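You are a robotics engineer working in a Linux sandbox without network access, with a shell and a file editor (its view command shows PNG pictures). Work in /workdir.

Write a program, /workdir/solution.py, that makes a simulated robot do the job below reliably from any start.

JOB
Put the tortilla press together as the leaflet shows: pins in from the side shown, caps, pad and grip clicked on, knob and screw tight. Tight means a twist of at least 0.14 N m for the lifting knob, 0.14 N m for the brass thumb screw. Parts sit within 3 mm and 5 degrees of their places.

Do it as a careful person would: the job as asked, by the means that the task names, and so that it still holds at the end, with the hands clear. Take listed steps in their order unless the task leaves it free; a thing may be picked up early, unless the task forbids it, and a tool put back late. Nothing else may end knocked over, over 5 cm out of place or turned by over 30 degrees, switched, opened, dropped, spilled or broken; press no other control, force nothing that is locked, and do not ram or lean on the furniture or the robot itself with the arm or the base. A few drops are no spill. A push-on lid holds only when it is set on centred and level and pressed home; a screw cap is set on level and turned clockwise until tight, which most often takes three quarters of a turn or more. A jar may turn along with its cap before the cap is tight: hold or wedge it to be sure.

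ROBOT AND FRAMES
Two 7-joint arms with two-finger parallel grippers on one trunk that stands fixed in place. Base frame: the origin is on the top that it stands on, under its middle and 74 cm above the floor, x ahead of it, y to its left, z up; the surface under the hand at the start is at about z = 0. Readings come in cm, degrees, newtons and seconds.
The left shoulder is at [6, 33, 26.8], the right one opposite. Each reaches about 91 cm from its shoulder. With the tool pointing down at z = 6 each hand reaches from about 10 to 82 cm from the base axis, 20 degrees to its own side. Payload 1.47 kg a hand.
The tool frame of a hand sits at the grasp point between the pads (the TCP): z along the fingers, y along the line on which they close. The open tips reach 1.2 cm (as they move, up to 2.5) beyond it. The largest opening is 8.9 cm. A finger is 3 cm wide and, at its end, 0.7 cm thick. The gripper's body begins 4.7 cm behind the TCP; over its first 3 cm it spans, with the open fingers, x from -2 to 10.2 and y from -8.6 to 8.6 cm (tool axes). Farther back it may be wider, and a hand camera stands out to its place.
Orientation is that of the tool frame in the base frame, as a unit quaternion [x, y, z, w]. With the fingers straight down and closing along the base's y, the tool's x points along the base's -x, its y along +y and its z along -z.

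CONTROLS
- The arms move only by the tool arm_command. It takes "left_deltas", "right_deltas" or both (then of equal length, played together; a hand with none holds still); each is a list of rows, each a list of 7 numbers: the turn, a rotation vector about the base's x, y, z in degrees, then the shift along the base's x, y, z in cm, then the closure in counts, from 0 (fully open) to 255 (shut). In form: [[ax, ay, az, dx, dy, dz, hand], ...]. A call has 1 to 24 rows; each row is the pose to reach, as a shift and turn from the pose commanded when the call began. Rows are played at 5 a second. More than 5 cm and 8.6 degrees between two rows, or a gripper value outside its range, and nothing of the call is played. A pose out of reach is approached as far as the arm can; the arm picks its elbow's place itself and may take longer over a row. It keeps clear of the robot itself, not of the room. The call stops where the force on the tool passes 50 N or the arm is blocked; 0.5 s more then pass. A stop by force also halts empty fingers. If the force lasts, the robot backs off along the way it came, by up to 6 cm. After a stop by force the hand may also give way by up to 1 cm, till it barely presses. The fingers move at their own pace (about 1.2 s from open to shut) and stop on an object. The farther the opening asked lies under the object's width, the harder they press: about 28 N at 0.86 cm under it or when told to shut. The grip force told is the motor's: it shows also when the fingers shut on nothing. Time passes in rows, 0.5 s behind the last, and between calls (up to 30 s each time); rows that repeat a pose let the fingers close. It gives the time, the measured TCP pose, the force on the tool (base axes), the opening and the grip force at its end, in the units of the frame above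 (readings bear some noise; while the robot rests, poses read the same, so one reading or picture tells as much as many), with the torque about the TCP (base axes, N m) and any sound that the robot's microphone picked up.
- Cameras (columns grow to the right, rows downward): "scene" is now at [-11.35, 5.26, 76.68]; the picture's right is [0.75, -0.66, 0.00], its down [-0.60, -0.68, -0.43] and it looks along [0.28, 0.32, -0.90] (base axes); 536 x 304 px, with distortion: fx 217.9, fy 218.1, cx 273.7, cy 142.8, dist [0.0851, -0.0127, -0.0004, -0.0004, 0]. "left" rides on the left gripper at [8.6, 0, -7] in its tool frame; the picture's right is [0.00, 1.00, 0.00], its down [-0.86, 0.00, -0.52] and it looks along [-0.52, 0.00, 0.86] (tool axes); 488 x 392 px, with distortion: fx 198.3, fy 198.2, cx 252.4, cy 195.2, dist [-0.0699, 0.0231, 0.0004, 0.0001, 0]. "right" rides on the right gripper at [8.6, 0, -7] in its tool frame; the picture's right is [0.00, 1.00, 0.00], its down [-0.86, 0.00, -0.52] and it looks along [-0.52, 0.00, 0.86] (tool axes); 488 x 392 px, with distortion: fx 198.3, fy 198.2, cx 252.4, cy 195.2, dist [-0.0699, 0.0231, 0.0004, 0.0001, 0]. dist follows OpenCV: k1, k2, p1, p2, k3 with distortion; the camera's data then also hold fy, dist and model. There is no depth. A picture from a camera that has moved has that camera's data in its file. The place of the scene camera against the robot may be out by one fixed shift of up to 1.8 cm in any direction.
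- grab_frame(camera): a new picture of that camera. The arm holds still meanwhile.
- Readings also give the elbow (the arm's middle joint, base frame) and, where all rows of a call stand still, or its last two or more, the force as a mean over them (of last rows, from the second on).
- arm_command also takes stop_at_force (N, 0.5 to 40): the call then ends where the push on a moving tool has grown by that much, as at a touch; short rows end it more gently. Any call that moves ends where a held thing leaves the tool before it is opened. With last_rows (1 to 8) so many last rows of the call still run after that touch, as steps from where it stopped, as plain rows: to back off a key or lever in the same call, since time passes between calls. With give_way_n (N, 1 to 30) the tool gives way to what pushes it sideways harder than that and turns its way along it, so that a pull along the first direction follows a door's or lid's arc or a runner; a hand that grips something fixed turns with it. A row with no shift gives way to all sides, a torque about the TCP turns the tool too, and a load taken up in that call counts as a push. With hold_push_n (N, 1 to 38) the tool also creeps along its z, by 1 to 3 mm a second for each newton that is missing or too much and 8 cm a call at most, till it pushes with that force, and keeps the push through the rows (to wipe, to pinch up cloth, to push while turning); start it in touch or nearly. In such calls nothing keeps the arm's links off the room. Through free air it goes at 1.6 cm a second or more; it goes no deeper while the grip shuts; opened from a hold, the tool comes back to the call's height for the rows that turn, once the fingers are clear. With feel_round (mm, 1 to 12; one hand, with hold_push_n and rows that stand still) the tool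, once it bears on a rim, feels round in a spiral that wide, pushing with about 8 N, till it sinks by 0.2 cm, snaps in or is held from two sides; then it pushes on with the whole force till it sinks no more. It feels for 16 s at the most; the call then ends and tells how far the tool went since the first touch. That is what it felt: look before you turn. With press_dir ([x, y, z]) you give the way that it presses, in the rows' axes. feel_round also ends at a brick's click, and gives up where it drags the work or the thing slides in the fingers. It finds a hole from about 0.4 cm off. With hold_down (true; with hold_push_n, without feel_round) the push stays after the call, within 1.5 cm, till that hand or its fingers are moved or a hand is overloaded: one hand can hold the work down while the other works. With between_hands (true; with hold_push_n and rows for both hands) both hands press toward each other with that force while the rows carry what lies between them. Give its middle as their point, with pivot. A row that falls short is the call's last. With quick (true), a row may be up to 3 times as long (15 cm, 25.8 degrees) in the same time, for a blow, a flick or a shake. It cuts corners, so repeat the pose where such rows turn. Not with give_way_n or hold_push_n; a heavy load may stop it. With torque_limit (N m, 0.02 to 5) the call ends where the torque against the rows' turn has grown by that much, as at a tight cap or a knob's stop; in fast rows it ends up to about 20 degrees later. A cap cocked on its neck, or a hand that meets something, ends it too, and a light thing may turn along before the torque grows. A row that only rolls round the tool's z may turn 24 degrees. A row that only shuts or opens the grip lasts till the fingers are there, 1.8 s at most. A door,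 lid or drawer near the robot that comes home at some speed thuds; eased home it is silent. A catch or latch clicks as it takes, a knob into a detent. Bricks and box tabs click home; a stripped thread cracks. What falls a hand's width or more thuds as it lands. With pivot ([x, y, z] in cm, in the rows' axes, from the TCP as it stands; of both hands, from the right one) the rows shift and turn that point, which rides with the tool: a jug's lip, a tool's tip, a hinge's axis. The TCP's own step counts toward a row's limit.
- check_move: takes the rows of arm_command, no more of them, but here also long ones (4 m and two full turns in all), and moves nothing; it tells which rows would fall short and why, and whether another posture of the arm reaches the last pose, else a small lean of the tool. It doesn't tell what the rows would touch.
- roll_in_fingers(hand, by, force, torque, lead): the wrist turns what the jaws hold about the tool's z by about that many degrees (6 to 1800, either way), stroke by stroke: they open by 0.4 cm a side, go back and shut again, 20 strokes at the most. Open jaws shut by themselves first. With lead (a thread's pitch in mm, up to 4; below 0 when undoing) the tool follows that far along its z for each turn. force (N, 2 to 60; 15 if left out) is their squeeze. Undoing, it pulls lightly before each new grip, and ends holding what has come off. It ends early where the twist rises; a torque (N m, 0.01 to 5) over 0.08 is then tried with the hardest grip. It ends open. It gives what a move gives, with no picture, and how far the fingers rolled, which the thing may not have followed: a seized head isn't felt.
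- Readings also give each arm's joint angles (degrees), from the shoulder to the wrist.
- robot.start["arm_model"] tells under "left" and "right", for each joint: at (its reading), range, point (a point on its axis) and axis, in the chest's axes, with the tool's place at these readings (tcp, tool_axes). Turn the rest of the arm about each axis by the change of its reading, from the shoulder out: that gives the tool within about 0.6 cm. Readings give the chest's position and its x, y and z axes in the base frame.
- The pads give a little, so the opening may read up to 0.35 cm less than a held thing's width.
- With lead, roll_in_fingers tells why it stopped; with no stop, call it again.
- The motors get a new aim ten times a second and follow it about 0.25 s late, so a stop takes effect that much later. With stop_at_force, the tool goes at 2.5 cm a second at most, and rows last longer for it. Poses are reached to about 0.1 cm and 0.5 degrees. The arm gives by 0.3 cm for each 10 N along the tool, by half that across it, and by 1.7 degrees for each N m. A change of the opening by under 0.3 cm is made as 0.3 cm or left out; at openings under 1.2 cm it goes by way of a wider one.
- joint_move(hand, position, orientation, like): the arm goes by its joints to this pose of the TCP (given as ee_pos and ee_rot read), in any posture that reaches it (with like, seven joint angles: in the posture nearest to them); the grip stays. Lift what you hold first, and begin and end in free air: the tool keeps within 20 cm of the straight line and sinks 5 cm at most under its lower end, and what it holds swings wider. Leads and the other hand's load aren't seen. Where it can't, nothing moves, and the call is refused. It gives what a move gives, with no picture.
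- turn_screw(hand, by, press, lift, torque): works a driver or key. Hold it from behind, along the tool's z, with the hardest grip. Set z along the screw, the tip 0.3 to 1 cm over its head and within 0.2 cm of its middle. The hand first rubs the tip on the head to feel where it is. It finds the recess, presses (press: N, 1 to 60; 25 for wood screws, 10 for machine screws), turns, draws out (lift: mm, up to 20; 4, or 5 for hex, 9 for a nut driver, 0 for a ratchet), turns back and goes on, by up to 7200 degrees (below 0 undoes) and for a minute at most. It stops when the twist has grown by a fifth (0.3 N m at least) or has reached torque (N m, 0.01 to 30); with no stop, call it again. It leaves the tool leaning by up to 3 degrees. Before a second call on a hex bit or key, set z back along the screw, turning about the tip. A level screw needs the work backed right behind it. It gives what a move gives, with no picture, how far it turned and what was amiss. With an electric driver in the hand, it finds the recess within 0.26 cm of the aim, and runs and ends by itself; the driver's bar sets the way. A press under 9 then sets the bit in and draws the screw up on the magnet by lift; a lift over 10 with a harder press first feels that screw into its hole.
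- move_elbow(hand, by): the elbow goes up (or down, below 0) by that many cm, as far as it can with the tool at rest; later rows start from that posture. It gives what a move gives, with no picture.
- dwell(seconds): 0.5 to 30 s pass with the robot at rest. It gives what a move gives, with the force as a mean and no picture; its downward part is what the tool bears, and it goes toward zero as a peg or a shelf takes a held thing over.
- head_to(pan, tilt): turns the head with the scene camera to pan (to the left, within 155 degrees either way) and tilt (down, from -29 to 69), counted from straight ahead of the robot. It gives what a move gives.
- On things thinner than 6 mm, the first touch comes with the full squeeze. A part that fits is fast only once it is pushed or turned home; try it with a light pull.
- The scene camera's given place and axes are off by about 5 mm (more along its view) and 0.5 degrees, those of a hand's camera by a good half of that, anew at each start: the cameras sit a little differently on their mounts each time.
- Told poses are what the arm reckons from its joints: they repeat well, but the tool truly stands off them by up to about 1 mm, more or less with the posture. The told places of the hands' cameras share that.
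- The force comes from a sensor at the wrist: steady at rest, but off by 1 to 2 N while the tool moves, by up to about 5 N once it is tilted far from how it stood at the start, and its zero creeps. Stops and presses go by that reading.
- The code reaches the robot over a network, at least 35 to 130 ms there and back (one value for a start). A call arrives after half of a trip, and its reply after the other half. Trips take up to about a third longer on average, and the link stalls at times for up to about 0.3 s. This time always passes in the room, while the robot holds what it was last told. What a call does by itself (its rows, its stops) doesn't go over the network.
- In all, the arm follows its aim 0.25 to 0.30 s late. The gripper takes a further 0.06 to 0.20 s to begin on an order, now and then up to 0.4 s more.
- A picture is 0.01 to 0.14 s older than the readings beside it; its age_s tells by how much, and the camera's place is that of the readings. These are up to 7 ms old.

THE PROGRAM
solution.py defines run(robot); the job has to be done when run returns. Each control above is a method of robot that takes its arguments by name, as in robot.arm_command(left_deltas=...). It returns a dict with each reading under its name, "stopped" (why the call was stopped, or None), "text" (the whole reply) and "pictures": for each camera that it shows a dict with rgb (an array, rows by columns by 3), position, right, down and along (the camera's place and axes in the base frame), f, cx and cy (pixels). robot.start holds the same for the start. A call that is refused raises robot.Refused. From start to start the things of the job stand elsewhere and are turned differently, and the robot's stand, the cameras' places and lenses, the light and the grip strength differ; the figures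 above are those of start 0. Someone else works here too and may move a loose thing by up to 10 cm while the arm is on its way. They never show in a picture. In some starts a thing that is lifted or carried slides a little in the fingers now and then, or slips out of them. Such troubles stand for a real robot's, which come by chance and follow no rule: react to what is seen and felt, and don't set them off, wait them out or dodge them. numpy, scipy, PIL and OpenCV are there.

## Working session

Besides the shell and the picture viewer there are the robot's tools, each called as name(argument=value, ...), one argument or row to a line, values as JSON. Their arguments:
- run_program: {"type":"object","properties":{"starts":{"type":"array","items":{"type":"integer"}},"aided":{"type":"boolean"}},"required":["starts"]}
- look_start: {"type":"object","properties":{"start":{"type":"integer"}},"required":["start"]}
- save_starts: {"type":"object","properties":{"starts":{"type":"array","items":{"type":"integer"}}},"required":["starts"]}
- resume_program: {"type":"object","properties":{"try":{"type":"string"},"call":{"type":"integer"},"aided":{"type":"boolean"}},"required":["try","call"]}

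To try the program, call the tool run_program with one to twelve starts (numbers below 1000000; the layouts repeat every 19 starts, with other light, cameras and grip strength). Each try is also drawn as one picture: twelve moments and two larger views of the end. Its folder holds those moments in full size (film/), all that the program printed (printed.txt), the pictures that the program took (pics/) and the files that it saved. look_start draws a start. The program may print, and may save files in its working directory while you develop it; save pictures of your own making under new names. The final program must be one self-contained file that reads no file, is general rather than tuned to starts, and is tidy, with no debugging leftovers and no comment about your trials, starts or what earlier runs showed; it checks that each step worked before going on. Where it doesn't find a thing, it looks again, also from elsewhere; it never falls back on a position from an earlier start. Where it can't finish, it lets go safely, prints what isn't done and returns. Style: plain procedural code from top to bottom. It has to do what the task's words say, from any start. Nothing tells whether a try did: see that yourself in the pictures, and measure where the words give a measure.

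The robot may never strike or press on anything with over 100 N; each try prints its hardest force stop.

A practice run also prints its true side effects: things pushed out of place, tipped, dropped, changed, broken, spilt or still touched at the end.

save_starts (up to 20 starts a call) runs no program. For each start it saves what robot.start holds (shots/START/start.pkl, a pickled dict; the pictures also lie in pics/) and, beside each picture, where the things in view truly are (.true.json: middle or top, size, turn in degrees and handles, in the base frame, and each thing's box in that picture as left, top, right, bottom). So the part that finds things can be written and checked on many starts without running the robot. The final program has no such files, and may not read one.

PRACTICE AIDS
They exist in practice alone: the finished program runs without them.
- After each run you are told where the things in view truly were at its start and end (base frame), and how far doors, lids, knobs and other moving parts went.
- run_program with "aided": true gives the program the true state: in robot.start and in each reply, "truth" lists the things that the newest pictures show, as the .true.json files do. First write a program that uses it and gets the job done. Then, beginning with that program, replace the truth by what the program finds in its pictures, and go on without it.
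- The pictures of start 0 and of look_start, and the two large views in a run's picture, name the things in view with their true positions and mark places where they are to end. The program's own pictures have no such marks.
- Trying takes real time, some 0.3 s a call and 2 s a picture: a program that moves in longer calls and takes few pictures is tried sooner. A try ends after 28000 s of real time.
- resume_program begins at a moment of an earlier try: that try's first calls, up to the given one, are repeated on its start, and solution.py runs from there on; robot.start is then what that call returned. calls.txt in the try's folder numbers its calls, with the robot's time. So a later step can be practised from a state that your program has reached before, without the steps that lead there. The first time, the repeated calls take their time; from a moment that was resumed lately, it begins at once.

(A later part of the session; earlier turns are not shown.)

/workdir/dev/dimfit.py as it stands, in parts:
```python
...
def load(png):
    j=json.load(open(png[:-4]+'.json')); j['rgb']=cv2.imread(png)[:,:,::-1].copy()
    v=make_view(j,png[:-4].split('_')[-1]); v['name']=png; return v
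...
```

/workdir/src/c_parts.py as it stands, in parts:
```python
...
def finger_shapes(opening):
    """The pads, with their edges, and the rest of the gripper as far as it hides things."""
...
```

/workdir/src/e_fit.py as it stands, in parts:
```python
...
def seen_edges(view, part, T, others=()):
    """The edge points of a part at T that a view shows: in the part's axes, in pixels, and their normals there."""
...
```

run_program(
  starts=[0,2,3,4,5,6,7,8,9,10,11,12],
  aided=true,
)

```text
start 0: the program ran to its end; ended at 42 s after 32 calls; force stops 0; side effects: none; picture: runs/021_start0/film.png
truly, at the start (base frame, cm): press base middle [36.5, 37.1, 2.4], turned -92.0 degrees; press liner middle [38.5, 62.0, 1.2], turned -91.0 degrees; top plate middle [8.0, 56.4, 1.6], turned -99.0 degrees; press lever middle [25.1, 22.0, 3.3], turned -96.0 degrees; hinge pin middle [14.0, 13.7, 2.1], turned 174.0 degrees; hinge pin middle [19.0, 13.2, 2.1], turned 174.0 degrees; pin cap middle [13.4, 6.6, 1.6], turned 174.0 degrees; pin cap middle [18.4, 6.1, 1.6], turned 174.0 degrees; lever pad middle [51.8, 4.6, 0.7], turned -106.0 degrees; lifting knob middle [46.7, 9.8, 1.5], turned -9.0 degrees; brass thumb screw middle [23.5, 9.2, 2.1], turned 122.0 degrees; lever grip middle [31.4, 14.6, 1.9], turned -96.0 degrees; press leaflet middle [62.8, 40.2, 13.3], turned -90.0 degrees; sausage slice middle [42.0, -2.7, 1.5], turned -82.0 degrees; sausage slice middle [35.5, -2.7, 1.5], turned -90.0 degrees; cheese cube middle [42.0, -8.7, 1.7], turned -82.0 degrees
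truly, at the end (base frame, cm): press base middle [36.5, 37.1, 2.4], turned -92.0 degrees; press liner middle [38.5, 62.0, 1.2], turned -91.0 degrees; top plate middle [8.0, 56.4, 1.6], turned -99.0 degrees; press lever middle [25.1, 22.0, 3.3], turned -96.0 degrees; hinge pin middle [14.0, 13.7, 2.1], turned 174.0 degrees; hinge pin middle [19.0, 13.2, 2.1], turned 174.0 degrees; pin cap middle [13.4, 6.6, 1.6], turned 174.0 degrees; pin cap middle [18.4, 6.1, 1.6], turned 174.0 degrees; lever pad middle [51.8, 4.6, 0.7], turned -106.0 degrees; lifting knob middle [46.7, 9.8, 1.5], turned -9.0 degrees; brass thumb screw middle [23.5, 9.2, 2.1], turned 122.0 degrees; lever grip middle [31.4, 14.6, 1.9], turned -96.0 degrees; press leaflet middle [62.8, 40.2, 13.3], turned -90.0 degrees; parts board middle [25.6, 14.4, 2.6], turned -96.0 degrees; ranch pot middle [21.5, -44.0, 2.0], turned -90.0 degrees; steel pick middle [22.3, -31.0, 5.8], turned -90.0 degrees
left [36.  40.2 26. ] Trouble("the left hand can't reach [36. 40. 26.]")
42.0

start 2: the program ran to its end; ended at 42 s after 32 calls; force stops 0; side effects: none; picture: runs/021_start2/film.png
truly, at the start (base frame, cm): press base middle [27.3, 28.8, 2.4], turned 102.0 degrees; press liner middle [39.7, 51.9, 1.2], turned -97.0 degrees; top plate middle [15.4, 52.4, 1.6], turned 141.0 degrees; press lever middle [36.3, 12.0, 3.3], turned -89.0 degrees; hinge pin middle [26.2, 2.6, 2.1], turned -179.0 degrees; hinge pin middle [31.2, 2.6, 2.1], turned -179.0 degrees; pin cap middle [26.4, -4.5, 1.6], turned -179.0 degrees; pin cap middle [31.4, -4.4, 1.6], turned -179.0 degrees; lever pad middle [52.4, -10.4, 0.7], turned 86.0 degrees; lifting knob middle [19.1, 8.4, 1.5], turned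 16.0 degrees; brass thumb screw middle [45.0, 28.5, 1.3], turned -1.0 degrees; lever grip middle [43.3, 5.5, 1.9], turned -89.0 degrees; parts board middle [37.6, 4.6, 2.6], turned -89.0 degrees; rubber pad middle [21.9, 47.9, 0.1], turned -80.0 degrees; sausage slice middle [42.0, -12.7, 1.5], turned -82.0 degrees; sausage slice middle [35.5, -12.7, 1.5], turned -90.0 degrees
truly, at the end (base frame, cm): press base middle [27.3, 28.8, 2.4], turned 102.0 degrees; press liner middle [39.7, 51.9, 1.2], turned -97.0 degrees; top plate middle [15.4, 52.4, 1.6], turned 141.0 degrees; press lever middle [36.3, 12.0, 3.3], turned -89.0 degrees; hinge pin middle [26.2, 2.6, 2.1], turned -179.0 degrees; hinge pin middle [31.2, 2.6, 2.1], turned -179.0 degrees; pin cap middle [26.4, -4.5, 1.6], turned -179.0 degrees; pin cap middle [31.4, -4.4, 1.6], turned -179.0 degrees; lever pad middle [52.4, -10.4, 0.7], turned 86.0 degrees; lifting knob middle [19.1, 8.4, 1.5], turned 16.0 degrees; brass thumb screw middle [45.0, 28.5, 1.3], turned -1.0 degrees; lever grip middle [43.3, 5.5, 1.9], turned -89.0 degrees; rubber pad middle [21.9, 47.9, 0.1], turned -80.0 degrees; parts board middle [37.6, 4.6, 2.6], turned -89.0 degrees; press leaflet middle [63.4, 27.5, 13.3], turned -90.0 degrees; ranch pot middle [21.5, -54.0, 2.0], turned -90.0 degrees
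left [36.  28.8 26. ] Trouble("the left hand can't reach [36. 29. 26.]")
42.0

start 3: the program ran to its end; ended at 43 s after 32 calls; force stops 0; side effects: none; picture: runs/021_start3/film.png
truly, at the start (base frame, cm): press base middle [31.9, 35.1, 2.4], turned -92.0 degrees; press liner middle [36.9, 62.3, 1.2], turned -12.0 degrees; top plate middle [8.8, 59.1, 1.6], turned 180.0 degrees; press lever middle [35.2, 21.0, 3.3], turned -93.0 degrees; hinge pin middle [24.6, 12.1, 2.1], turned 178.0 degrees; hinge pin middle [29.6, 11.9, 2.1], turned 178.0 degrees; pin cap middle [24.4, 5.0, 1.6], turned 177.0 degrees; pin cap middle [29.4, 4.8, 1.6], turned 177.0 degrees; lever pad middle [13.6, 4.2, 0.7], turned -77.0 degrees; lifting knob middle [48.3, 28.8, 1.5], turned 11.0 degrees; brass thumb screw middle [16.2, 12.5, 1.3], turned 133.0 degrees; lever grip middle [41.8, 14.0, 1.9], turned -93.0 degrees; sausage slice middle [42.0, -2.7, 1.5], turned -82.0 degrees; sausage slice middle [35.5, -2.7, 1.5], turned -90.0 degrees; press leaflet middle [63.4, 37.5, 13.3], turned -90.0 degrees; parts board middle [36.1, 13.4, 2.6], turned -93.0 degrees
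truly, at the end (base frame, cm): press base middle [31.9, 35.1, 2.4], turned -92.0 degrees; press liner middle [36.9, 62.3, 1.2], turned -12.0 degrees; top plate middle [8.8, 59.1, 1.6], turned 180.0 degrees; press lever middle [35.2, 21.0, 3.3], turned -93.0 degrees; hinge pin middle [24.6, 12.1, 2.1], turned 178.0 degrees; hinge pin middle [29.6, 11.9, 2.1], turned 178.0 degrees; pin cap middle [24.4, 5.0, 1.6], turned 177.0 degrees; pin cap middle [29.4, 4.8, 1.6], turned 177.0 degrees; lever pad middle [13.6, 4.2, 0.7], turned -77.0 degrees; lifting knob middle [48.3, 28.8, 1.5], turned 11.0 degrees; brass thumb screw middle [16.2, 12.5, 1.3], turned 133.0 degrees; lever grip middle [41.8, 14.0, 1.9], turned -93.0 degrees; parts board middle [36.1, 13.4, 2.6], turned -93.0 degrees; rubber pad middle [16.8, 55.7, 0.1], turned -101.0 degrees; press leaflet middle [63.4, 37.5, 13.3], turned -90.0 degrees; ranch pot middle [21.5, -44.0, 2.0], turned -90.0 degrees
left [36.  37.5 26. ] Trouble("the left hand can't reach [36. 38. 26.]")
42.6

start 4: the program ran to its end; ended at 41 s after 32 calls; force stops 0; side effects: none; picture: runs/021_start4/film.png
truly, at the start (base frame, cm): press base middle [37.0, 27.6, 2.4], turned 74.0 degrees; press liner middle [45.0, 50.4, 1.2], turned 90.0 degrees; top plate middle [23.3, 52.1, 1.6], turned 134.0 degrees; press lever middle [31.7, 11.8, 3.3], turned -92.0 degrees; hinge pin middle [21.2, 2.9, 2.1], turned 178.0 degrees; hinge pin middle [26.2, 2.7, 2.1], turned 178.0 degrees; pin cap middle [21.0, -4.2, 1.6], turned 178.0 degrees; pin cap middle [26.0, -4.4, 1.6], turned 178.0 degrees; lever pad middle [36.4, -4.2, 1.5], turned -50.0 degrees; lifting knob middle [12.1, 0.8, 1.5], turned -12.0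 degrees; brass thumb screw middle [51.4, -8.2, 1.3], turned -174.0 degrees; lever grip middle [38.4, 4.9, 1.9], turned -92.0 degrees; sausage slice middle [42.0, -12.7, 1.5], turned -82.0 degrees; parts board middle [32.7, 4.3, 2.6], turned -92.0 degrees; sausage slice middle [35.5, -12.7, 1.5], turned -90.0 degrees; cheese cube middle [42.0, -18.7, 1.7], turned -82.0 degrees
truly, at the end (base frame, cm): press base middle [37.0, 27.6, 2.4], turned 74.0 degrees; press liner middle [45.0, 50.4, 1.2], turned 90.0 degrees; top plate middle [23.3, 52.1, 1.6], turned 134.0 degrees; press lever middle [31.7, 11.8, 3.3], turned -92.0 degrees; hinge pin middle [21.2, 2.9, 2.1], turned 178.0 degrees; hinge pin middle [26.2, 2.7, 2.1], turned 178.0 degrees; pin cap middle [21.0, -4.2, 1.6], turned 178.0 degrees; pin cap middle [26.0, -4.4, 1.6], turned 178.0 degrees; lever pad middle [36.4, -4.2, 1.5], turned -50.0 degrees; lifting knob middle [12.1, 0.8, 1.5], turned -12.0 degrees; brass thumb screw middle [51.4, -8.2, 1.3], turned -174.0 degrees; lever grip middle [38.4, 4.9, 1.9], turned -92.0 degrees; press leaflet middle [63.2, 26.2, 13.3], turned -90.0 degrees; parts board middle [32.7, 4.3, 2.6], turned -92.0 degrees; rubber pad middle [25.1, 48.8, 0.1], turned -87.0 degrees; ranch pot middle [21.5, -54.0, 2.0], turned -90.0 degrees
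left [36.  27.6 26. ] Trouble("the left hand can't reach [36. 28. 26.]")
40.9

start 5: the program ran to its end; ended at 40 s after 32 calls; force stops 0; side effects: none; picture: runs/021_start5/film.png
truly, at the start (base frame, cm): press base middle [35.5, 47.5, 2.4], turned 180.0 degrees; press liner middle [43.0, 73.4, 1.2], turned -90.0 degrees; top plate middle [10.6, 63.7, 1.6], turned -65.0 degrees; press lever middle [34.6, 30.4, 3.3], turned -87.0 degrees; hinge pin middle [24.9, 20.6, 2.1], turned -177.0 degrees; hinge pin middle [29.9, 20.8, 2.1], turned -177.0 degrees; pin cap middle [25.4, 13.5, 1.6], turned -177.0 degrees; pin cap middle [30.4, 13.8, 1.6], turned -177.0 degrees; lever pad middle [22.7, 44.9, 0.7], turned 9.0 degrees; lifting knob middle [35.8, 18.8, 2.3], turned 94.0 degrees; brass thumb screw middle [52.0, 16.9, 1.3], turned -136.0 degrees; lever grip middle [41.9, 24.2, 1.9], turned -87.0 degrees; cheese cube middle [42.0, 1.3, 1.7], turned -82.0 degrees; sausage slice middle [42.0, 7.3, 1.5], turned -82.0 degrees; cheese cube middle [35.5, 1.3, 1.7], turned -90.0 degrees; sausage slice middle [35.5, 7.3, 1.5], turned -90.0 degrees
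truly, at the end (base frame, cm): press base middle [35.5, 47.5, 2.4], turned 180.0 degrees; press liner middle [43.0, 73.4, 1.2], turned -90.0 degrees; top plate middle [10.6, 63.7, 1.6], turned -65.0 degrees; press lever middle [34.6, 30.4, 3.3], turned -87.0 degrees; hinge pin middle [24.9, 20.6, 2.1], turned -177.0 degrees; hinge pin middle [29.9, 20.8, 2.1], turned -177.0 degrees; pin cap middle [25.4, 13.5, 1.6], turned -177.0 degrees; pin cap middle [30.4, 13.8, 1.6], turned -177.0 degrees; lever pad middle [22.7, 44.9, 0.7], turned 9.0 degrees; lifting knob middle [35.8, 18.8, 2.3], turned 94.0 degrees; brass thumb screw middle [52.0, 16.9, 1.3], turned -136.0 degrees; lever grip middle [41.9, 24.2, 1.9], turned -87.0 degrees; press leaflet middle [62.5, 52.4, 13.3], turned -90.0 degrees; parts board middle [36.3, 23.0, 2.6], turned -87.0 degrees; ranch pot middle [21.5, -34.0, 2.0], turned -90.0 degrees; sausage slice middle [35.5, 7.3, 1.5], turned -90.0 degrees
left [36.  47.5 26. ] Trouble("the left hand can't reach [36. 48. 26.]")
39.9

start 6: the program ran to its end; ended at 40 s after 32 calls; force stops 0; side effects: none; picture: runs/021_start6/film.png
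truly, at the start (base frame, cm): press base middle [34.6, 30.3, 2.4], turned -93.0 degrees; press liner middle [41.2, 53.5, 1.2], turned 20.0 degrees; top plate middle [13.1, 52.6, 1.6], turned -100.0 degrees; press lever middle [35.3, 11.7, 3.3], turned -88.0 degrees; hinge pin middle [25.4, 2.0, 2.1], turned -178.0 degrees; hinge pin middle [30.4, 2.2, 2.1], turned -178.0 degrees; pin cap middle [25.7, -5.1, 1.6], turned -178.0 degrees; pin cap middle [30.7, -4.9, 1.6], turned -178.0 degrees; lever pad middle [49.3, 18.1, 0.7], turned 160.0 degrees; lifting knob middle [13.1, 10.5, 1.5], turned -124.0 degrees; brass thumb screw middle [34.8, 3.8, 2.1], turned -4.0 degrees; lever grip middle [42.5, 5.2, 1.9], turned -88.0 degrees; parts board middle [36.8, 4.2, 2.6], turned -88.0 degrees; sausage slice middle [42.0, -12.7, 1.5], turned -82.0 degrees; sausage slice middle [35.5, -12.7, 1.5], turned -90.0 degrees; press leaflet middle [63.0, 26.6, 13.3], turned -90.0 degrees
truly, at the end (base frame, cm): press base middle [34.6, 30.3, 2.4], turned -93.0 degrees; press liner middle [41.2, 53.5, 1.2], turned 20.0 degrees; press lever middle [35.3, 11.7, 3.3], turned -88.0 degrees; hinge pin middle [25.4, 2.0, 2.1], turned -178.0 degrees; hinge pin middle [30.4, 2.2, 2.1], turned -178.0 degrees; pin cap middle [25.7, -5.1, 1.6], turned -178.0 degrees; pin cap middle [30.7, -4.9, 1.6], turned -178.0 degrees; lever pad middle [49.3, 18.1, 0.7], turned 160.0 degrees; lifting knob middle [13.1, 10.5, 1.5], turned -124.0 degrees; brass thumb screw middle [34.8, 3.8, 2.1], turned -4.0 degrees; lever grip middle [42.5, 5.2, 1.9], turned -88.0 degrees; rubber pad middle [21.3, 50.0, 0.1], turned -86.0 degrees; press leaflet middle [63.0, 26.6, 13.3], turned -90.0 degrees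; parts board middle [36.8, 4.2, 2.6], turned -88.0 degrees; ranch pot middle [21.5, -54.0, 2.0], turned -90.0 degrees; steel pick middle [22.3, -41.0, 5.8], turned -90.0 degrees
left [36.  26.6 26. ] Trouble("the left hand can't reach [36. 27. 26.]")
40.4

start 7: the program ran to its end; ended at 42 s after 32 calls; force stops 0; side effects: none; picture: runs/021_start7/film.png
truly, at the start (base frame, cm): press base middle [35.7, 35.3, 2.4], turned 87.0 degrees; press liner middle [30.6, 64.1, 1.3], turned -176.0 degrees; top plate middle [11.0, 57.2, 1.6], turned -92.0 degrees; press lever middle [32.7, 21.5, 3.3], turned -90.0 degrees; hinge pin middle [22.6, 12.2, 2.1], turned -180.0 degrees; hinge pin middle [27.6, 12.2, 2.1], turned -180.0 degrees; pin cap middle [22.6, 5.1, 1.6], turned 180.0 degrees; pin cap middle [27.6, 5.1, 1.6], turned 180.0 degrees; lever pad middle [54.0, 7.8, 0.7], turned 16.0 degrees; lifting knob middle [7.6, 12.0, 1.5], turned 177.0 degrees; brass thumb screw middle [17.0, 22.4, 1.3], turned -125.0 degrees; lever grip middle [39.7, 14.8, 1.9], turned -90.0 degrees; press leaflet middle [61.4, 40.8, 13.3], turned -88.0 degrees; sausage slice middle [35.5, -2.7, 1.5], turned -90.0 degrees; sausage slice middle [42.0, -2.7, 1.5], turned -82.0 degrees; parts board middle [34.0, 14.0, 2.6], turned -90.0 degrees
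truly, at the end (base frame, cm): press base middle [35.7, 35.3, 2.4], turned 87.0 degrees; press liner middle [30.6, 64.1, 1.3], turned -176.0 degrees; press lever middle [32.7, 21.5, 3.3], turned -90.0 degrees; hinge pin middle [22.6, 12.2, 2.1], turned -180.0 degrees; hinge pin middle [27.6, 12.2, 2.1], turned -180.0 degrees; pin cap middle [22.6, 5.1, 1.6], turned 180.0 degrees; pin cap middle [27.6, 5.1, 1.6], turned 180.0 degrees; lever pad middle [54.0, 7.8, 0.7], turned 16.0 degrees; lifting knob middle [7.6, 12.0, 1.5], turned 177.0 degrees; brass thumb screw middle [17.0, 22.4, 1.3], turned -125.0 degrees; lever grip middle [39.7, 14.8, 1.9], turned -90.0 degrees; parts board middle [34.0, 14.0, 2.6], turned -90.0 degrees; press leaflet middle [61.4, 40.8, 13.3], turned -88.0 degrees; rubber pad middle [17.3, 58.8, 0.1], turned -87.0 degrees; ranch pot middle [21.5, -44.0, 2.0], turned -90.0 degrees; steel pick middle [22.3, -31.0, 5.8], turned -90.0 degrees
left [36.  40.8 26. ] Trouble("the left hand can't reach [36. 41. 26.]")
41.9

start 8: the program ran to its end; ended at 41 s after 32 calls; force stops 0; side effects: none; picture: runs/021_start8/film.png
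truly, at the start (base frame, cm): press base middle [22.6, 17.1, 2.4], turned -108.0 degrees; press liner middle [44.6, 38.5, 1.2], turned -92.0 degrees; top plate middle [23.5, 40.9, 1.6], turned -66.0 degrees; press lever middle [32.7, 1.5, 3.3], turned -90.0 degrees; hinge pin middle [22.6, -7.8, 2.1], turned -180.0 degrees; hinge pin middle [27.6, -7.8, 2.1], turned -180.0 degrees; pin cap middle [22.6, -14.9, 1.6], turned 180.0 degrees; pin cap middle [27.6, -14.9, 1.6], turned 180.0 degrees; lever pad middle [41.2, 10.2, 0.7], turned -128.0 degrees; lifting knob middle [11.1, -0.4, 1.5], turned -50.0 degrees; brass thumb screw middle [17.3, -19.0, 1.3], turned 159.0 degrees; lever grip middle [39.7, -5.1, 1.9], turned -90.0 degrees; parts board middle [34.0, -6.0, 2.6], turned -90.0 degrees; sausage slice middle [42.0, -22.7, 1.5], turned -82.0 degrees; sausage slice middle [35.5, -22.7, 1.5], turned -90.0 degrees; press leaflet middle [63.2, 20.2, 13.3], turned -90.0 degrees
truly, at the end (base frame, cm): press base middle [22.6, 17.1, 2.4], turned -108.0 degrees; press liner middle [44.6, 38.5, 1.2], turned -92.0 degrees; top plate middle [23.5, 40.9, 1.6], turned -66.0 degrees; press lever middle [32.7, 1.5, 3.3], turned -90.0 degrees; hinge pin middle [22.6, -7.8, 2.1], turned -180.0 degrees; hinge pin middle [27.6, -7.8, 2.1], turned -180.0 degrees; pin cap middle [22.6, -14.9, 1.6], turned 180.0 degrees; pin cap middle [27.6, -14.9, 1.6], turned 180.0 degrees; lever pad middle [41.2, 10.2, 0.7], turned -128.0 degrees; lifting knob middle [11.1, -0.4, 1.5], turned -50.0 degrees; brass thumb screw middle [17.3, -19.0, 1.3], turned 159.0 degrees; lever grip middle [39.7, -5.1, 1.9], turned -90.0 degrees; parts board middle [34.0, -6.0, 2.6], turned -90.0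 degrees; steel pick middle [22.3, -51.0, 5.8], turned -90.0 degrees; steel pick middle [22.3, -47.0, 5.8], turned -90.0 degrees; rubber pad middle [26.0, 42.9, 0.1], turned -68.0 degrees
left [36.  20.2 26. ] Trouble("the left hand can't reach [36. 20. 26.]")
40.8

start 9: the program ran to its end; ended at 45 s after 34 calls; force stops 0; side effects: none; picture: runs/021_start9/film.png
truly, at the start (base frame, cm): press base middle [33.0, 10.8, 2.4], turned -94.0 degrees; press liner middle [41.4, 30.1, 1.2], turned -88.0 degrees; top plate middle [21.9, 32.3, 1.6], turned 8.0 degrees; press lever middle [32.7, -8.5, 3.3], turned -90.0 degrees; hinge pin middle [22.6, -17.8, 2.1], turned -180.0 degrees; hinge pin middle [27.6, -17.8, 2.1], turned -180.0 degrees; pin cap middle [22.6, -24.9, 1.6], turned 180.0 degrees; pin cap middle [27.6, -24.9, 1.6], turned 180.0 degrees; lever pad middle [40.1, -25.9, 1.5], turned -162.0 degrees; lifting knob middle [7.7, 6.2, 1.5], turned -138.0 degrees; brass thumb screw middle [37.5, -3.0, 1.3], turned 48.0 degrees; lever grip middle [39.7, -15.1, 1.9], turned -90.0 degrees; parts board middle [34.0, -16.0, 2.6], turned -90.0 degrees; sausage slice middle [42.0, -32.7, 1.5], turned -82.0 degrees; sausage slice middle [35.5, -32.7, 1.5], turned -90.0 degrees; sausage slice middle [29.0, -32.7, 1.5], turned -98.0 degrees
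truly, at the end (base frame, cm): press base middle [33.0, 10.8, 2.4], turned -94.0 degrees; press liner middle [41.4, 30.1, 1.2], turned -88.0 degrees; top plate middle [21.9, 32.3, 1.6], turned 8.0 degrees; press lever middle [32.7, -8.5, 3.3], turned -90.0 degrees; hinge pin middle [22.6, -17.8, 2.1], turned -180.0 degrees; hinge pin middle [27.6, -17.8, 2.1], turned -180.0 degrees; pin cap middle [22.6, -24.9, 1.6], turned 180.0 degrees; pin cap middle [27.6, -24.9, 1.6], turned 180.0 degrees; lever pad middle [40.1, -25.9, 1.5], turned -162.0 degrees; lifting knob middle [7.7, 6.2, 1.5], turned -138.0 degrees; brass thumb screw middle [37.5, -3.0, 1.3], turned 48.0 degrees; lever grip middle [39.7, -15.1, 1.9], turned -90.0 degrees; rubber pad middle [22.2, 30.9, 0.1], turned -82.0 degrees; steel pick middle [22.3, -57.0, 5.8], turned -90.0 degrees; steel pick middle [22.3, -61.0, 5.8], turned -90.0 degrees; steel pick middle [22.3, -53.0, 5.8], turned -90.0 degrees
45.3

start 10: the program ran to its end; ended at 42 s after 32 calls; force stops 0; side effects: none; picture: runs/021_start10/film.png
truly, at the start (base frame, cm): press base middle [26.1, 24.6, 2.4], turned -92.0 degrees; press liner middle [43.1, 49.0, 1.2], turned -89.0 degrees; top plate middle [19.9, 48.9, 1.6], turned -162.0 degrees; press lever middle [32.7, 11.5, 3.3], turned -90.0 degrees; hinge pin middle [22.6, 2.2, 2.1], turned -180.0 degrees; hinge pin middle [27.6, 2.2, 2.1], turned -180.0 degrees; pin cap middle [22.6, -4.9, 1.6], turned 180.0 degrees; pin cap middle [27.6, -4.9, 1.6], turned 180.0 degrees; lever pad middle [17.9, 5.3, 0.7], turned -3.0 degrees; lifting knob middle [43.6, 24.9, 1.5], turned -126.0 degrees; brass thumb screw middle [51.4, -3.1, 1.3], turned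 124.0 degrees; lever grip middle [39.7, 4.8, 1.9], turned -90.0 degrees; parts board middle [34.0, 4.0, 2.6], turned -90.0 degrees; rubber pad middle [25.7, 54.1, 0.1], turned -63.0 degrees; sausage slice middle [42.0, -12.7, 1.5], turned -82.0 degrees; sausage slice middle [35.5, -12.7, 1.5], turned -90.0 degrees
truly, at the end (base frame, cm): press base middle [26.1, 24.6, 2.4], turned -92.0 degrees; press liner middle [43.1, 49.0, 1.2], turned -89.0 degrees; top plate middle [19.9, 48.9, 1.6], turned -162.0 degrees; press lever middle [32.7, 11.5, 3.3], turned -90.0 degrees; hinge pin middle [22.6, 2.2, 2.1], turned -180.0 degrees; hinge pin middle [27.6, 2.2, 2.1], turned -180.0 degrees; pin cap middle [22.6, -4.9, 1.6], turned 180.0 degrees; pin cap middle [27.6, -4.9, 1.6], turned 180.0 degrees; lever pad middle [17.9, 5.3, 0.7], turned -3.0 degrees; lifting knob middle [43.6, 24.9, 1.5], turned -126.0 degrees; brass thumb screw middle [51.4, -3.1, 1.3], turned 124.0 degrees; lever grip middle [39.7, 4.8, 1.9], turned -90.0 degrees; parts board middle [34.0, 4.0, 2.6], turned -90.0 degrees; press leaflet middle [62.4, 26.5, 13.3], turned -90.0 degrees; ranch pot middle [21.5, -54.0, 2.0], turned -90.0 degrees; steel pick middle [22.3, -41.0, 5.8], turned -90.0 degrees
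left [36.  24.6 26. ] Trouble("the left hand can't reach [36. 25. 26.]")
42.4

start 11: the program ran to its end; ended at 41 s after 32 calls; force stops 0; side effects: none; picture: runs/021_start11/film.png
truly, at the start (base frame, cm): press base middle [25.5, 18.3, 2.4], turned -102.0 degrees; press liner middle [41.3, 41.6, 1.2], turned -66.0 degrees; top plate middle [20.8, 39.9, 1.6], turned 2.0 degrees; press lever middle [35.0, 2.5, 3.3], turned -85.0 degrees; hinge pin middle [25.7, -7.8, 2.1], turned -175.0 degrees; hinge pin middle [30.7, -7.3, 2.1], turned -175.0 degrees; pin cap middle [26.5, -14.8, 1.6], turned -175.0 degrees; pin cap middle [31.4, -14.3, 1.6], turned -175.0 degrees; lever pad middle [50.1, -3.9, 1.5], turned -179.0 degrees; lifting knob middle [20.2, -24.9, 1.5], turned 137.0 degrees; brass thumb screw middle [43.1, -17.4, 1.2], turned 11.0 degrees; lever grip middle [42.6, -3.5, 1.9], turned -85.0 degrees; press leaflet middle [63.1, 16.6, 13.3], turned -90.0 degrees; sausage slice middle [42.0, -22.7, 1.5], turned -82.0 degrees; sausage slice middle [35.5, -22.7, 1.5], turned -90.0 degrees; cheese cube middle [42.0, -28.7, 1.7], turned -82.0 degrees
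truly, at the end (base frame, cm): press base middle [25.5, 18.3, 2.4], turned -102.0 degrees; press liner middle [41.3, 41.6, 1.2], turned -66.0 degrees; top plate middle [20.8, 39.9, 1.6], turned 2.0 degrees; press lever middle [35.0, 2.5, 3.3], turned -85.0 degrees; hinge pin middle [25.7, -7.8, 2.1], turned -175.0 degrees; hinge pin middle [30.7, -7.3, 2.1], turned -175.0 degrees; pin cap middle [26.5, -14.8, 1.6], turned -175.0 degrees; pin cap middle [31.4, -14.3, 1.6], turned -175.0 degrees; lever pad middle [50.1, -3.9, 1.5], turned -179.0 degrees; lifting knob middle [20.2, -24.9, 1.5], turned 137.0 degrees; brass thumb screw middle [43.1, -17.4, 1.2], turned 11.0 degrees; lever grip middle [42.6, -3.5, 1.9], turned -85.0 degrees; rubber pad middle [20.2, 36.9, 0.1], turned -94.0 degrees; parts board middle [37.0, -4.9, 2.6], turned -85.0 degrees; steel pick middle [22.3, -51.0, 5.8], turned -90.0 degrees; steel pick middle [22.3, -47.0, 5.8], turned -90.0 degrees
left [36.  16.6 26. ] Trouble("the left hand can't reach [36. 17. 26.]")
40.4

start 12: the program ran to its end; ended at 44 s after 34 calls; force stops 1, the hardest at 50 N; side effects: none; picture: runs/021_start12/film.png
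truly, at the start (base frame, cm): press base middle [17.2, 59.1, 2.4], turned 169.0 degrees; press liner middle [40.8, 76.3, 1.2], turned -84.0 degrees; top plate middle [18.7, 86.7, 1.6], turned 110.0 degrees; press lever middle [32.7, 41.5, 3.3], turned -90.0 degrees; hinge pin middle [22.5, 32.2, 2.1], turned -180.0 degrees; hinge pin middle [27.5, 32.2, 2.1], turned -180.0 degrees; pin cap middle [22.6, 25.1, 1.6], turned 180.0 degrees; pin cap middle [27.6, 25.1, 1.6], turned 180.0 degrees; lever pad middle [11.9, 42.7, 0.7], turned -22.0 degrees; lifting knob middle [39.5, 53.5, 1.5], turned 119.0 degrees; brass thumb screw middle [21.9, 18.7, 1.3], turned 163.0 degrees; lever grip middle [39.7, 34.9, 1.9], turned -90.0 degrees; skewer leaflet middle [63.4, -7.0, 13.3], turned -90.0 degrees; cheese cube middle [42.0, 11.3, 1.7], turned -82.0 degrees; skewer stand middle [37.5, -7.0, 1.5], turned -90.0 degrees; cheese cube middle [35.5, 11.3, 1.7], turned -90.0 degrees
truly, at the end (base frame, cm): press base middle [17.2, 59.1, 2.4], turned 169.0 degrees; press liner middle [40.8, 76.3, 1.2], turned -84.0 degrees; top plate middle [18.7, 86.7, 1.6], turned 110.0 degrees; press lever middle [32.7, 41.5, 3.3], turned -90.0 degrees; hinge pin middle [22.5, 32.2, 2.1], turned -180.0 degrees; hinge pin middle [27.5, 32.2, 2.1], turned -180.0 degrees; pin cap middle [22.6, 25.1, 1.6], turned 180.0 degrees; pin cap middle [27.6, 25.1, 1.6], turned 180.0 degrees; lever pad middle [11.9, 42.7, 0.7], turned -22.0 degrees; lifting knob middle [39.5, 53.5, 1.5], turned 119.0 degrees; brass thumb screw middle [21.9, 18.7, 1.3], turned 163.0 degrees; lever grip middle [39.7, 34.9, 1.9], turned -90.0 degrees; rubber pad middle [23.7, 81.3, 0.1], turned -87.0 degrees; parts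 board middle [34.0, 34.0, 2.6], turned -90.0 degrees; narrow tasting plate middle [39.0, -26.2, 0.4], turned -90.0 degrees; ranch pot middle [21.5, -24.0, 2.0], turned -90.0 degrees
43.6
```

```bash
cd /workdir
cat runs/021_start12/calls.txt | tr '\n' ';' | cut -c1-1500; cat > dev/logs.py <<'EOF'
import pickle,glob,sys
for f in sorted(glob.glob('/workdir/src/[a-y]_*.py')): exec(open(f).read())
np.set_printoptions(precision=2, suppress=True, linewidth=200)
def views(run):
    out=pickle.load(open(f'/workdir/runs/{run}/log.pkl','rb'))
    for v in out: v['soft']=cv2.GaussianBlur(v['rgb'].astype(np.float32),(0,0),0.7); v['dist']=np.array(v['dist'])
    return out
def grid(ims,cols,out):
    H=max(i.shape[0] for i in ims);W=max(i.shape[1] for i in ims)
    ims=[cv2.copyMakeBorder(i,0,H-i.shape[0],0,W-i.shape[1],0) for i in ims]
    while len(ims)%cols: ims.append(ims[0]*0)
    cv2.imwrite(out,np.vstack([np.hstack(ims[i:i+cols]) for i in range(0,len(ims),cols)]))
EOF
python3 - <<'EOF'
exec(open('/workdir/dev/logs.py').read())
ims=[]
for s in (12,9,0):
    vs=views(f'021_start{s}'); print([(v['tag'],v['tools'][v['camera']][0][:3,3].round(0).tolist()) for v in vs if v['tag'] in('leaflet','base')])
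    ims+=[v['rgb'][:,:,::-1] for v in vs if v['tag'] in ('survey',)]+([v['rgb'][:,:,::-1] for v in vs if v['tag']=='leaflet']or[vs[-1]['rgb'][:,:,::-1]])
grid(ims[:12],3,'/workdir/v/a.png')
EOF
```

```text
1 2.8 s joint_move;2 7.6 s joint_move;3 7.6 s grab_frame;4 10.0 s joint_move;5 10.1 s grab_frame;6 12.3 s arm_command;7 12.4 s grab_frame;8 13.8 s arm_command;9 13.9 s grab_frame;10 15.9 s arm_command;11 16.0 s grab_frame;12 18.2 s joint_move;13 20.1 s joint_move;14 20.2 s grab_frame;15 21.8 s joint_move;16 21.9 s grab_frame;17 23.6 s joint_move;18 23.7 s grab_frame;19 25.5 s arm_command;20 25.6 s grab_frame;21 27.4 s arm_command;22 27.4 s grab_frame;23 29.1 s arm_command;24 29.1 s grab_frame;25 32.8 s joint_move;26 32.8 s grab_frame;27 35.5 s joint_move;28 35.6 s grab_frame;29 38.1 s joint_move;30 38.2 s grab_frame;31 41.0 s joint_move;32 41.0 s grab_frame;33 43.6 s joint_move;34 43.6 s grab_frame;
[('leaflet', [36.0, 59.0, 26.0]), ('base', [17.0, 59.0, 14.0]), ('base', [17.0, 59.0, 14.0]), ('base', [17.0, 59.0, 14.0]), ('base', [17.0, 59.0, 14.0])]
[('leaflet', [36.0, 11.0, 26.0]), ('base', [33.0, 11.0, 14.0]), ('base', [33.0, 11.0, 14.0]), ('base', [33.0, 11.0, 14.0]), ('base', [33.0, 11.0, 14.0])]
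[('base', [37.0, 37.0, 14.0]), ('base', [36.0, 37.0, 14.0]), ('base', [36.0, 37.0, 14.0]), ('base', [36.0, 37.0, 14.0])]
```

View /workdir/v/a.png

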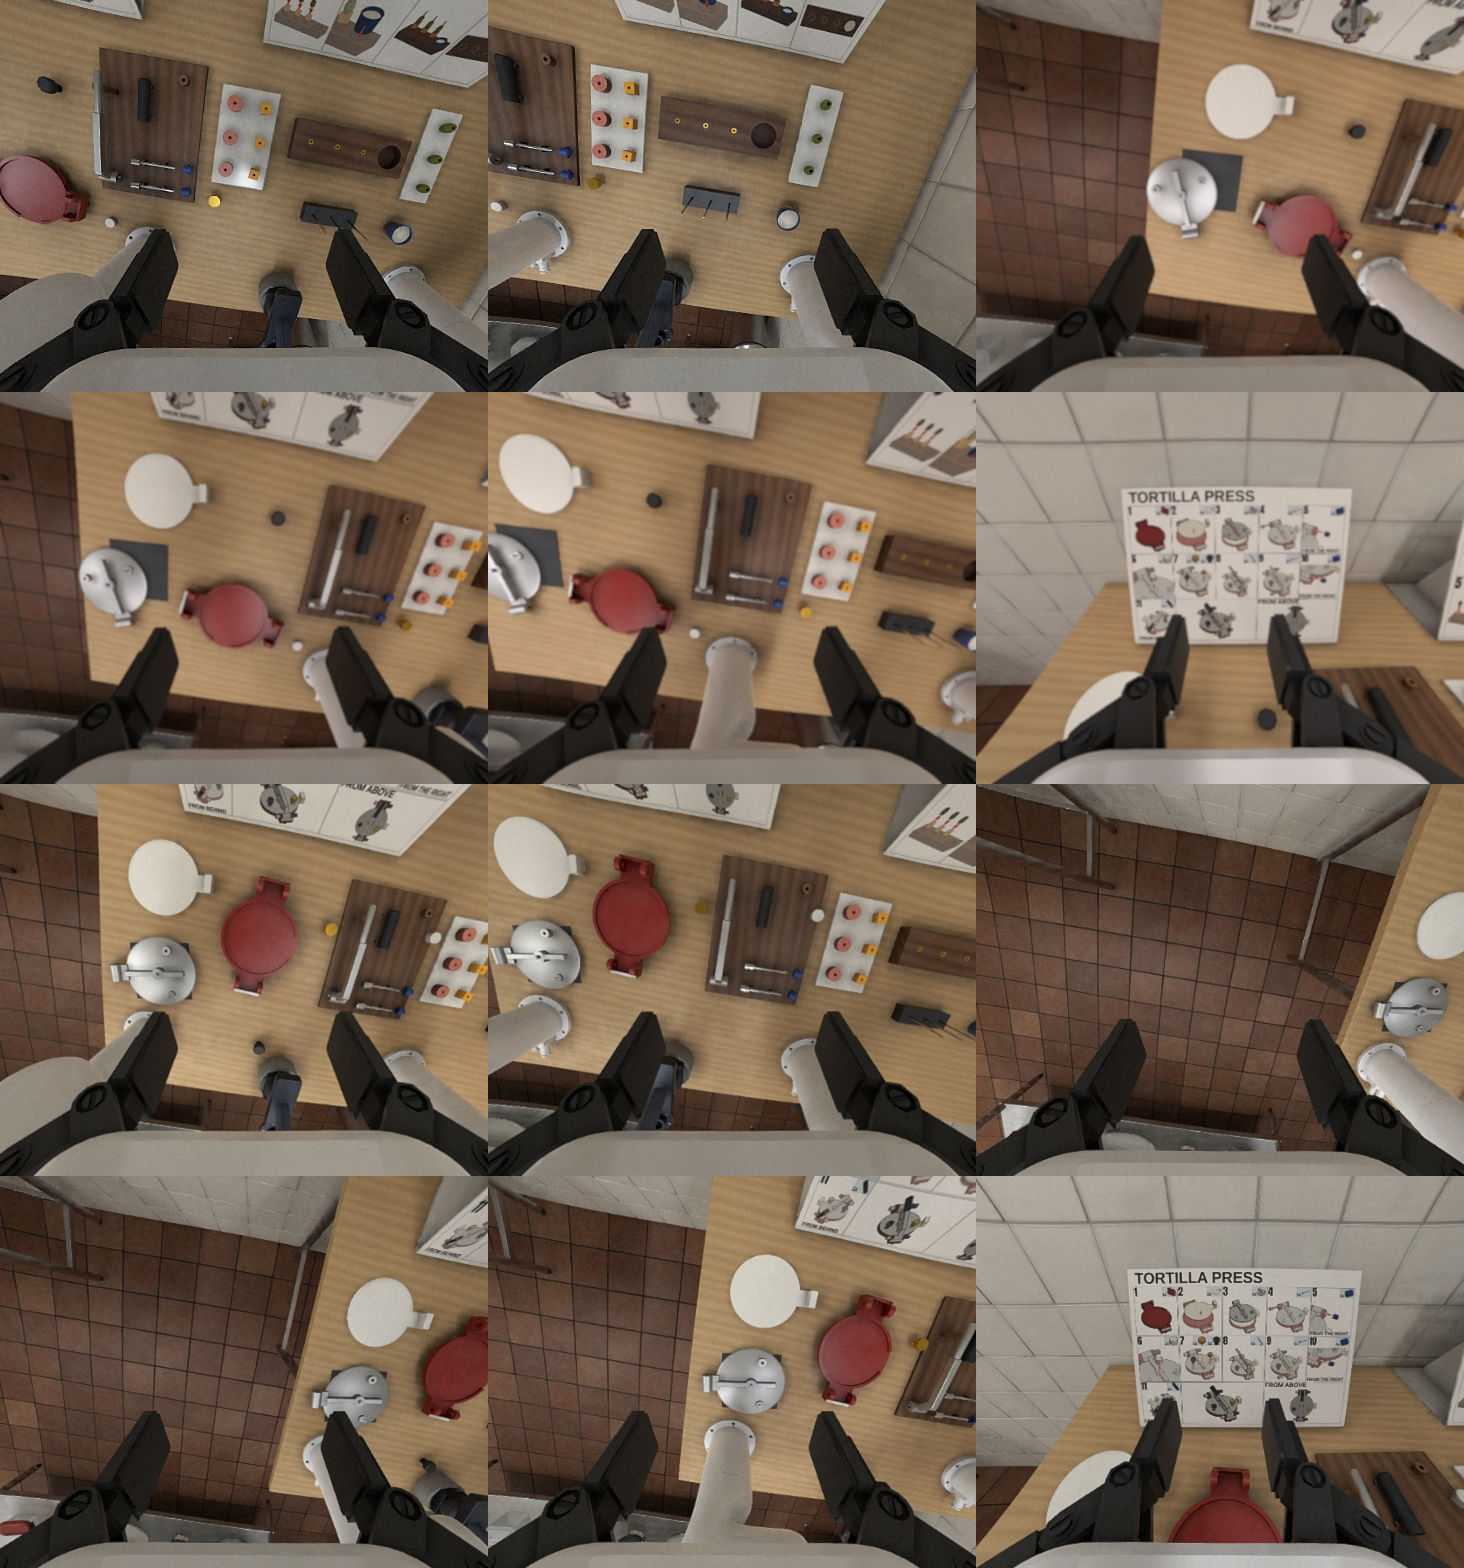

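View /workdir/runs/021_start12/film.png

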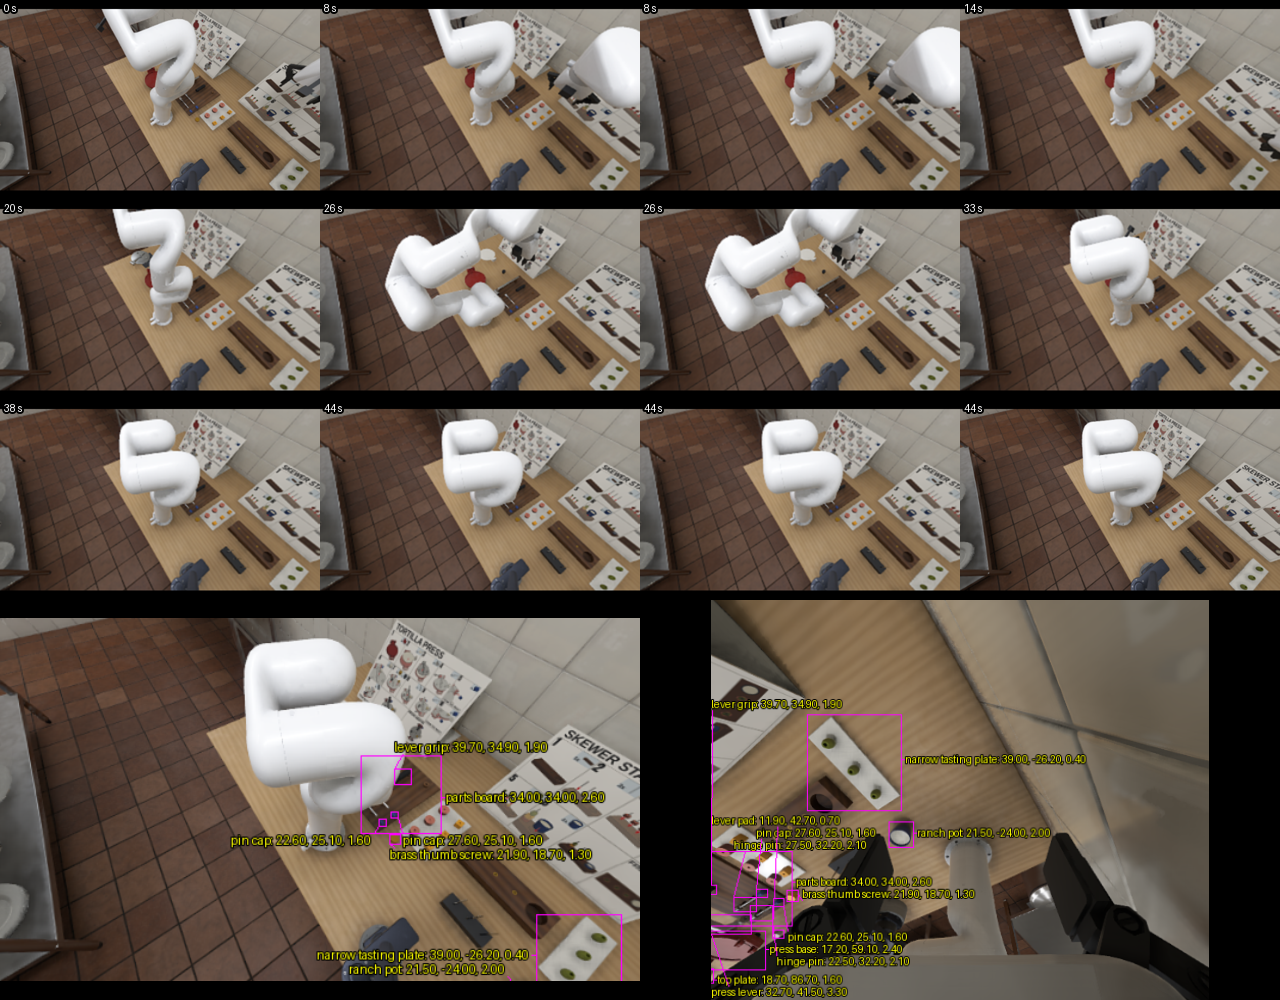

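```bash
cd /workdir
python3 - <<'EOF'
exec(open('/workdir/dev/logs.py').read())
ims=[]
for s in (12,9):
    vs=views(f'021_start{s}'); im=[v['rgb'][:,:,::-1] for v in vs if v['tag']=='leaflet'][0]
    ims.append(cv2.resize(im[85:255,135:395],None,fx=4,fy=4,interpolation=cv2.INTER_CUBIC))
grid(ims,1,'/workdir/v/a.png')
EOF
```

```text
(no output)
```

View /workdir/v/a.png

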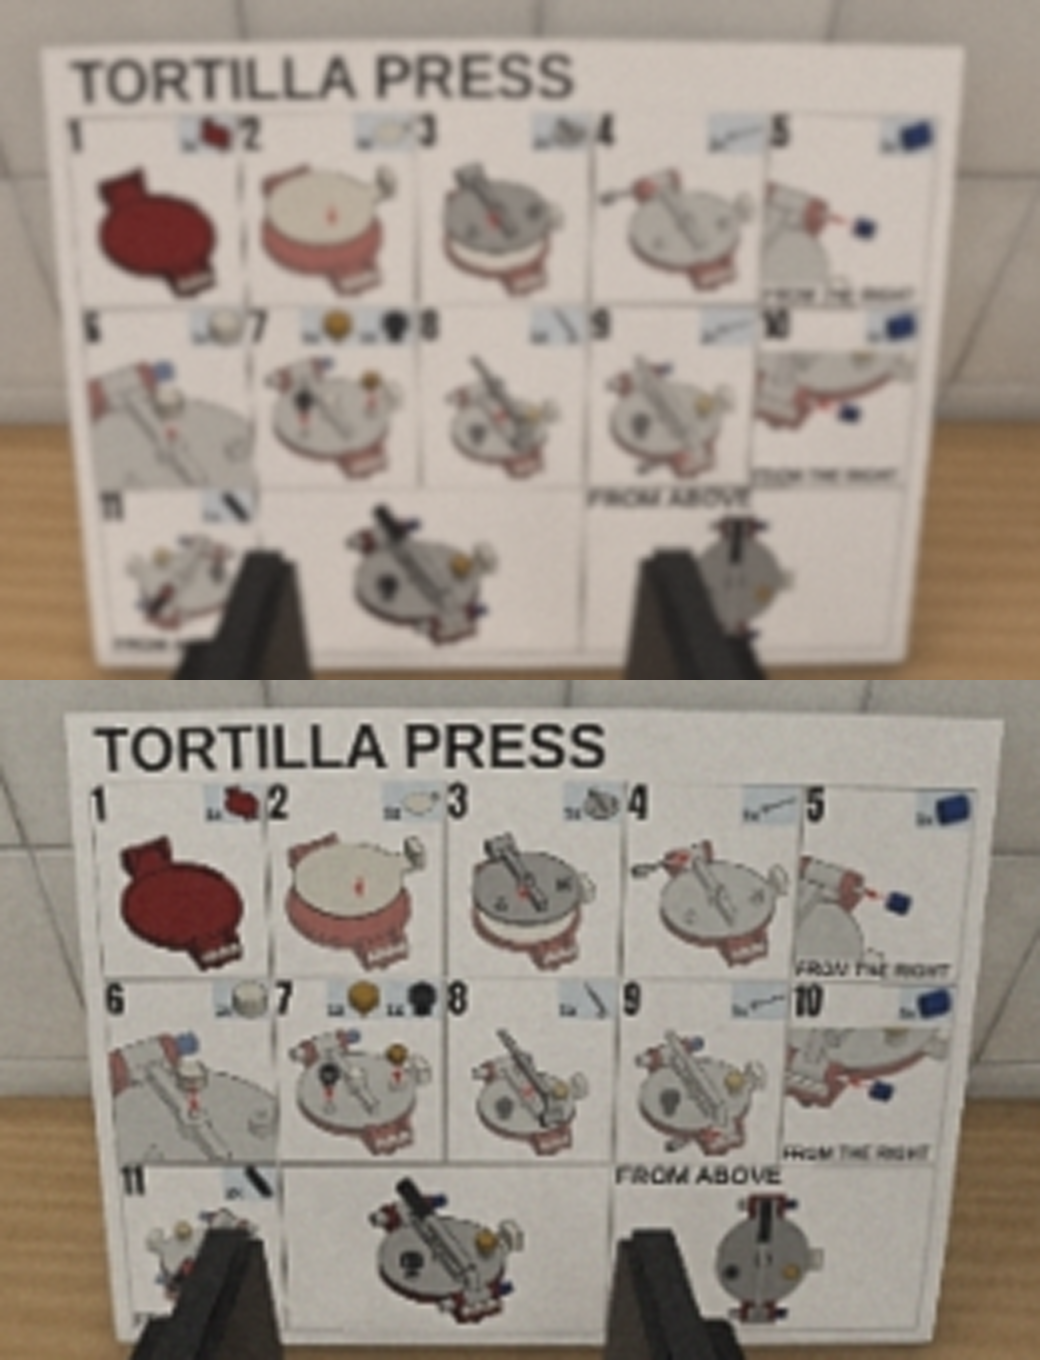

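```bash
cd /workdir; python3 - <<'EOF'
exec(open('/workdir/dev/logs.py').read())
ims=[]
for v in [v for v in views('021_start9') if v['tag']=='fingers' and v['camera']=='right']:
    g=v['tools']['right'][1]; T=v['tools']['right'][0]
    im=cv2.resize(v['rgb'][:,:,::-1],None,fx=5,fy=5,interpolation=cv2.INTER_CUBIC); im=(255*(im/255.)**0.5).astype(np.uint8)
    _,uv,_=seen_edges(v,finger_shapes(g),T)
    for u in uv: cv2.circle(im,tuple(int(round(x*16)) for x in (u+.5)*5-.5),10,(0,255,0),-1,cv2.LINE_AA,4)
    ims.append(im[200*5:310*5,130*5:380*5]); print(g)
grid(ims,1,'/workdir/v/a.png')
EOF
```

```text
5.0
2.0
8.88
```

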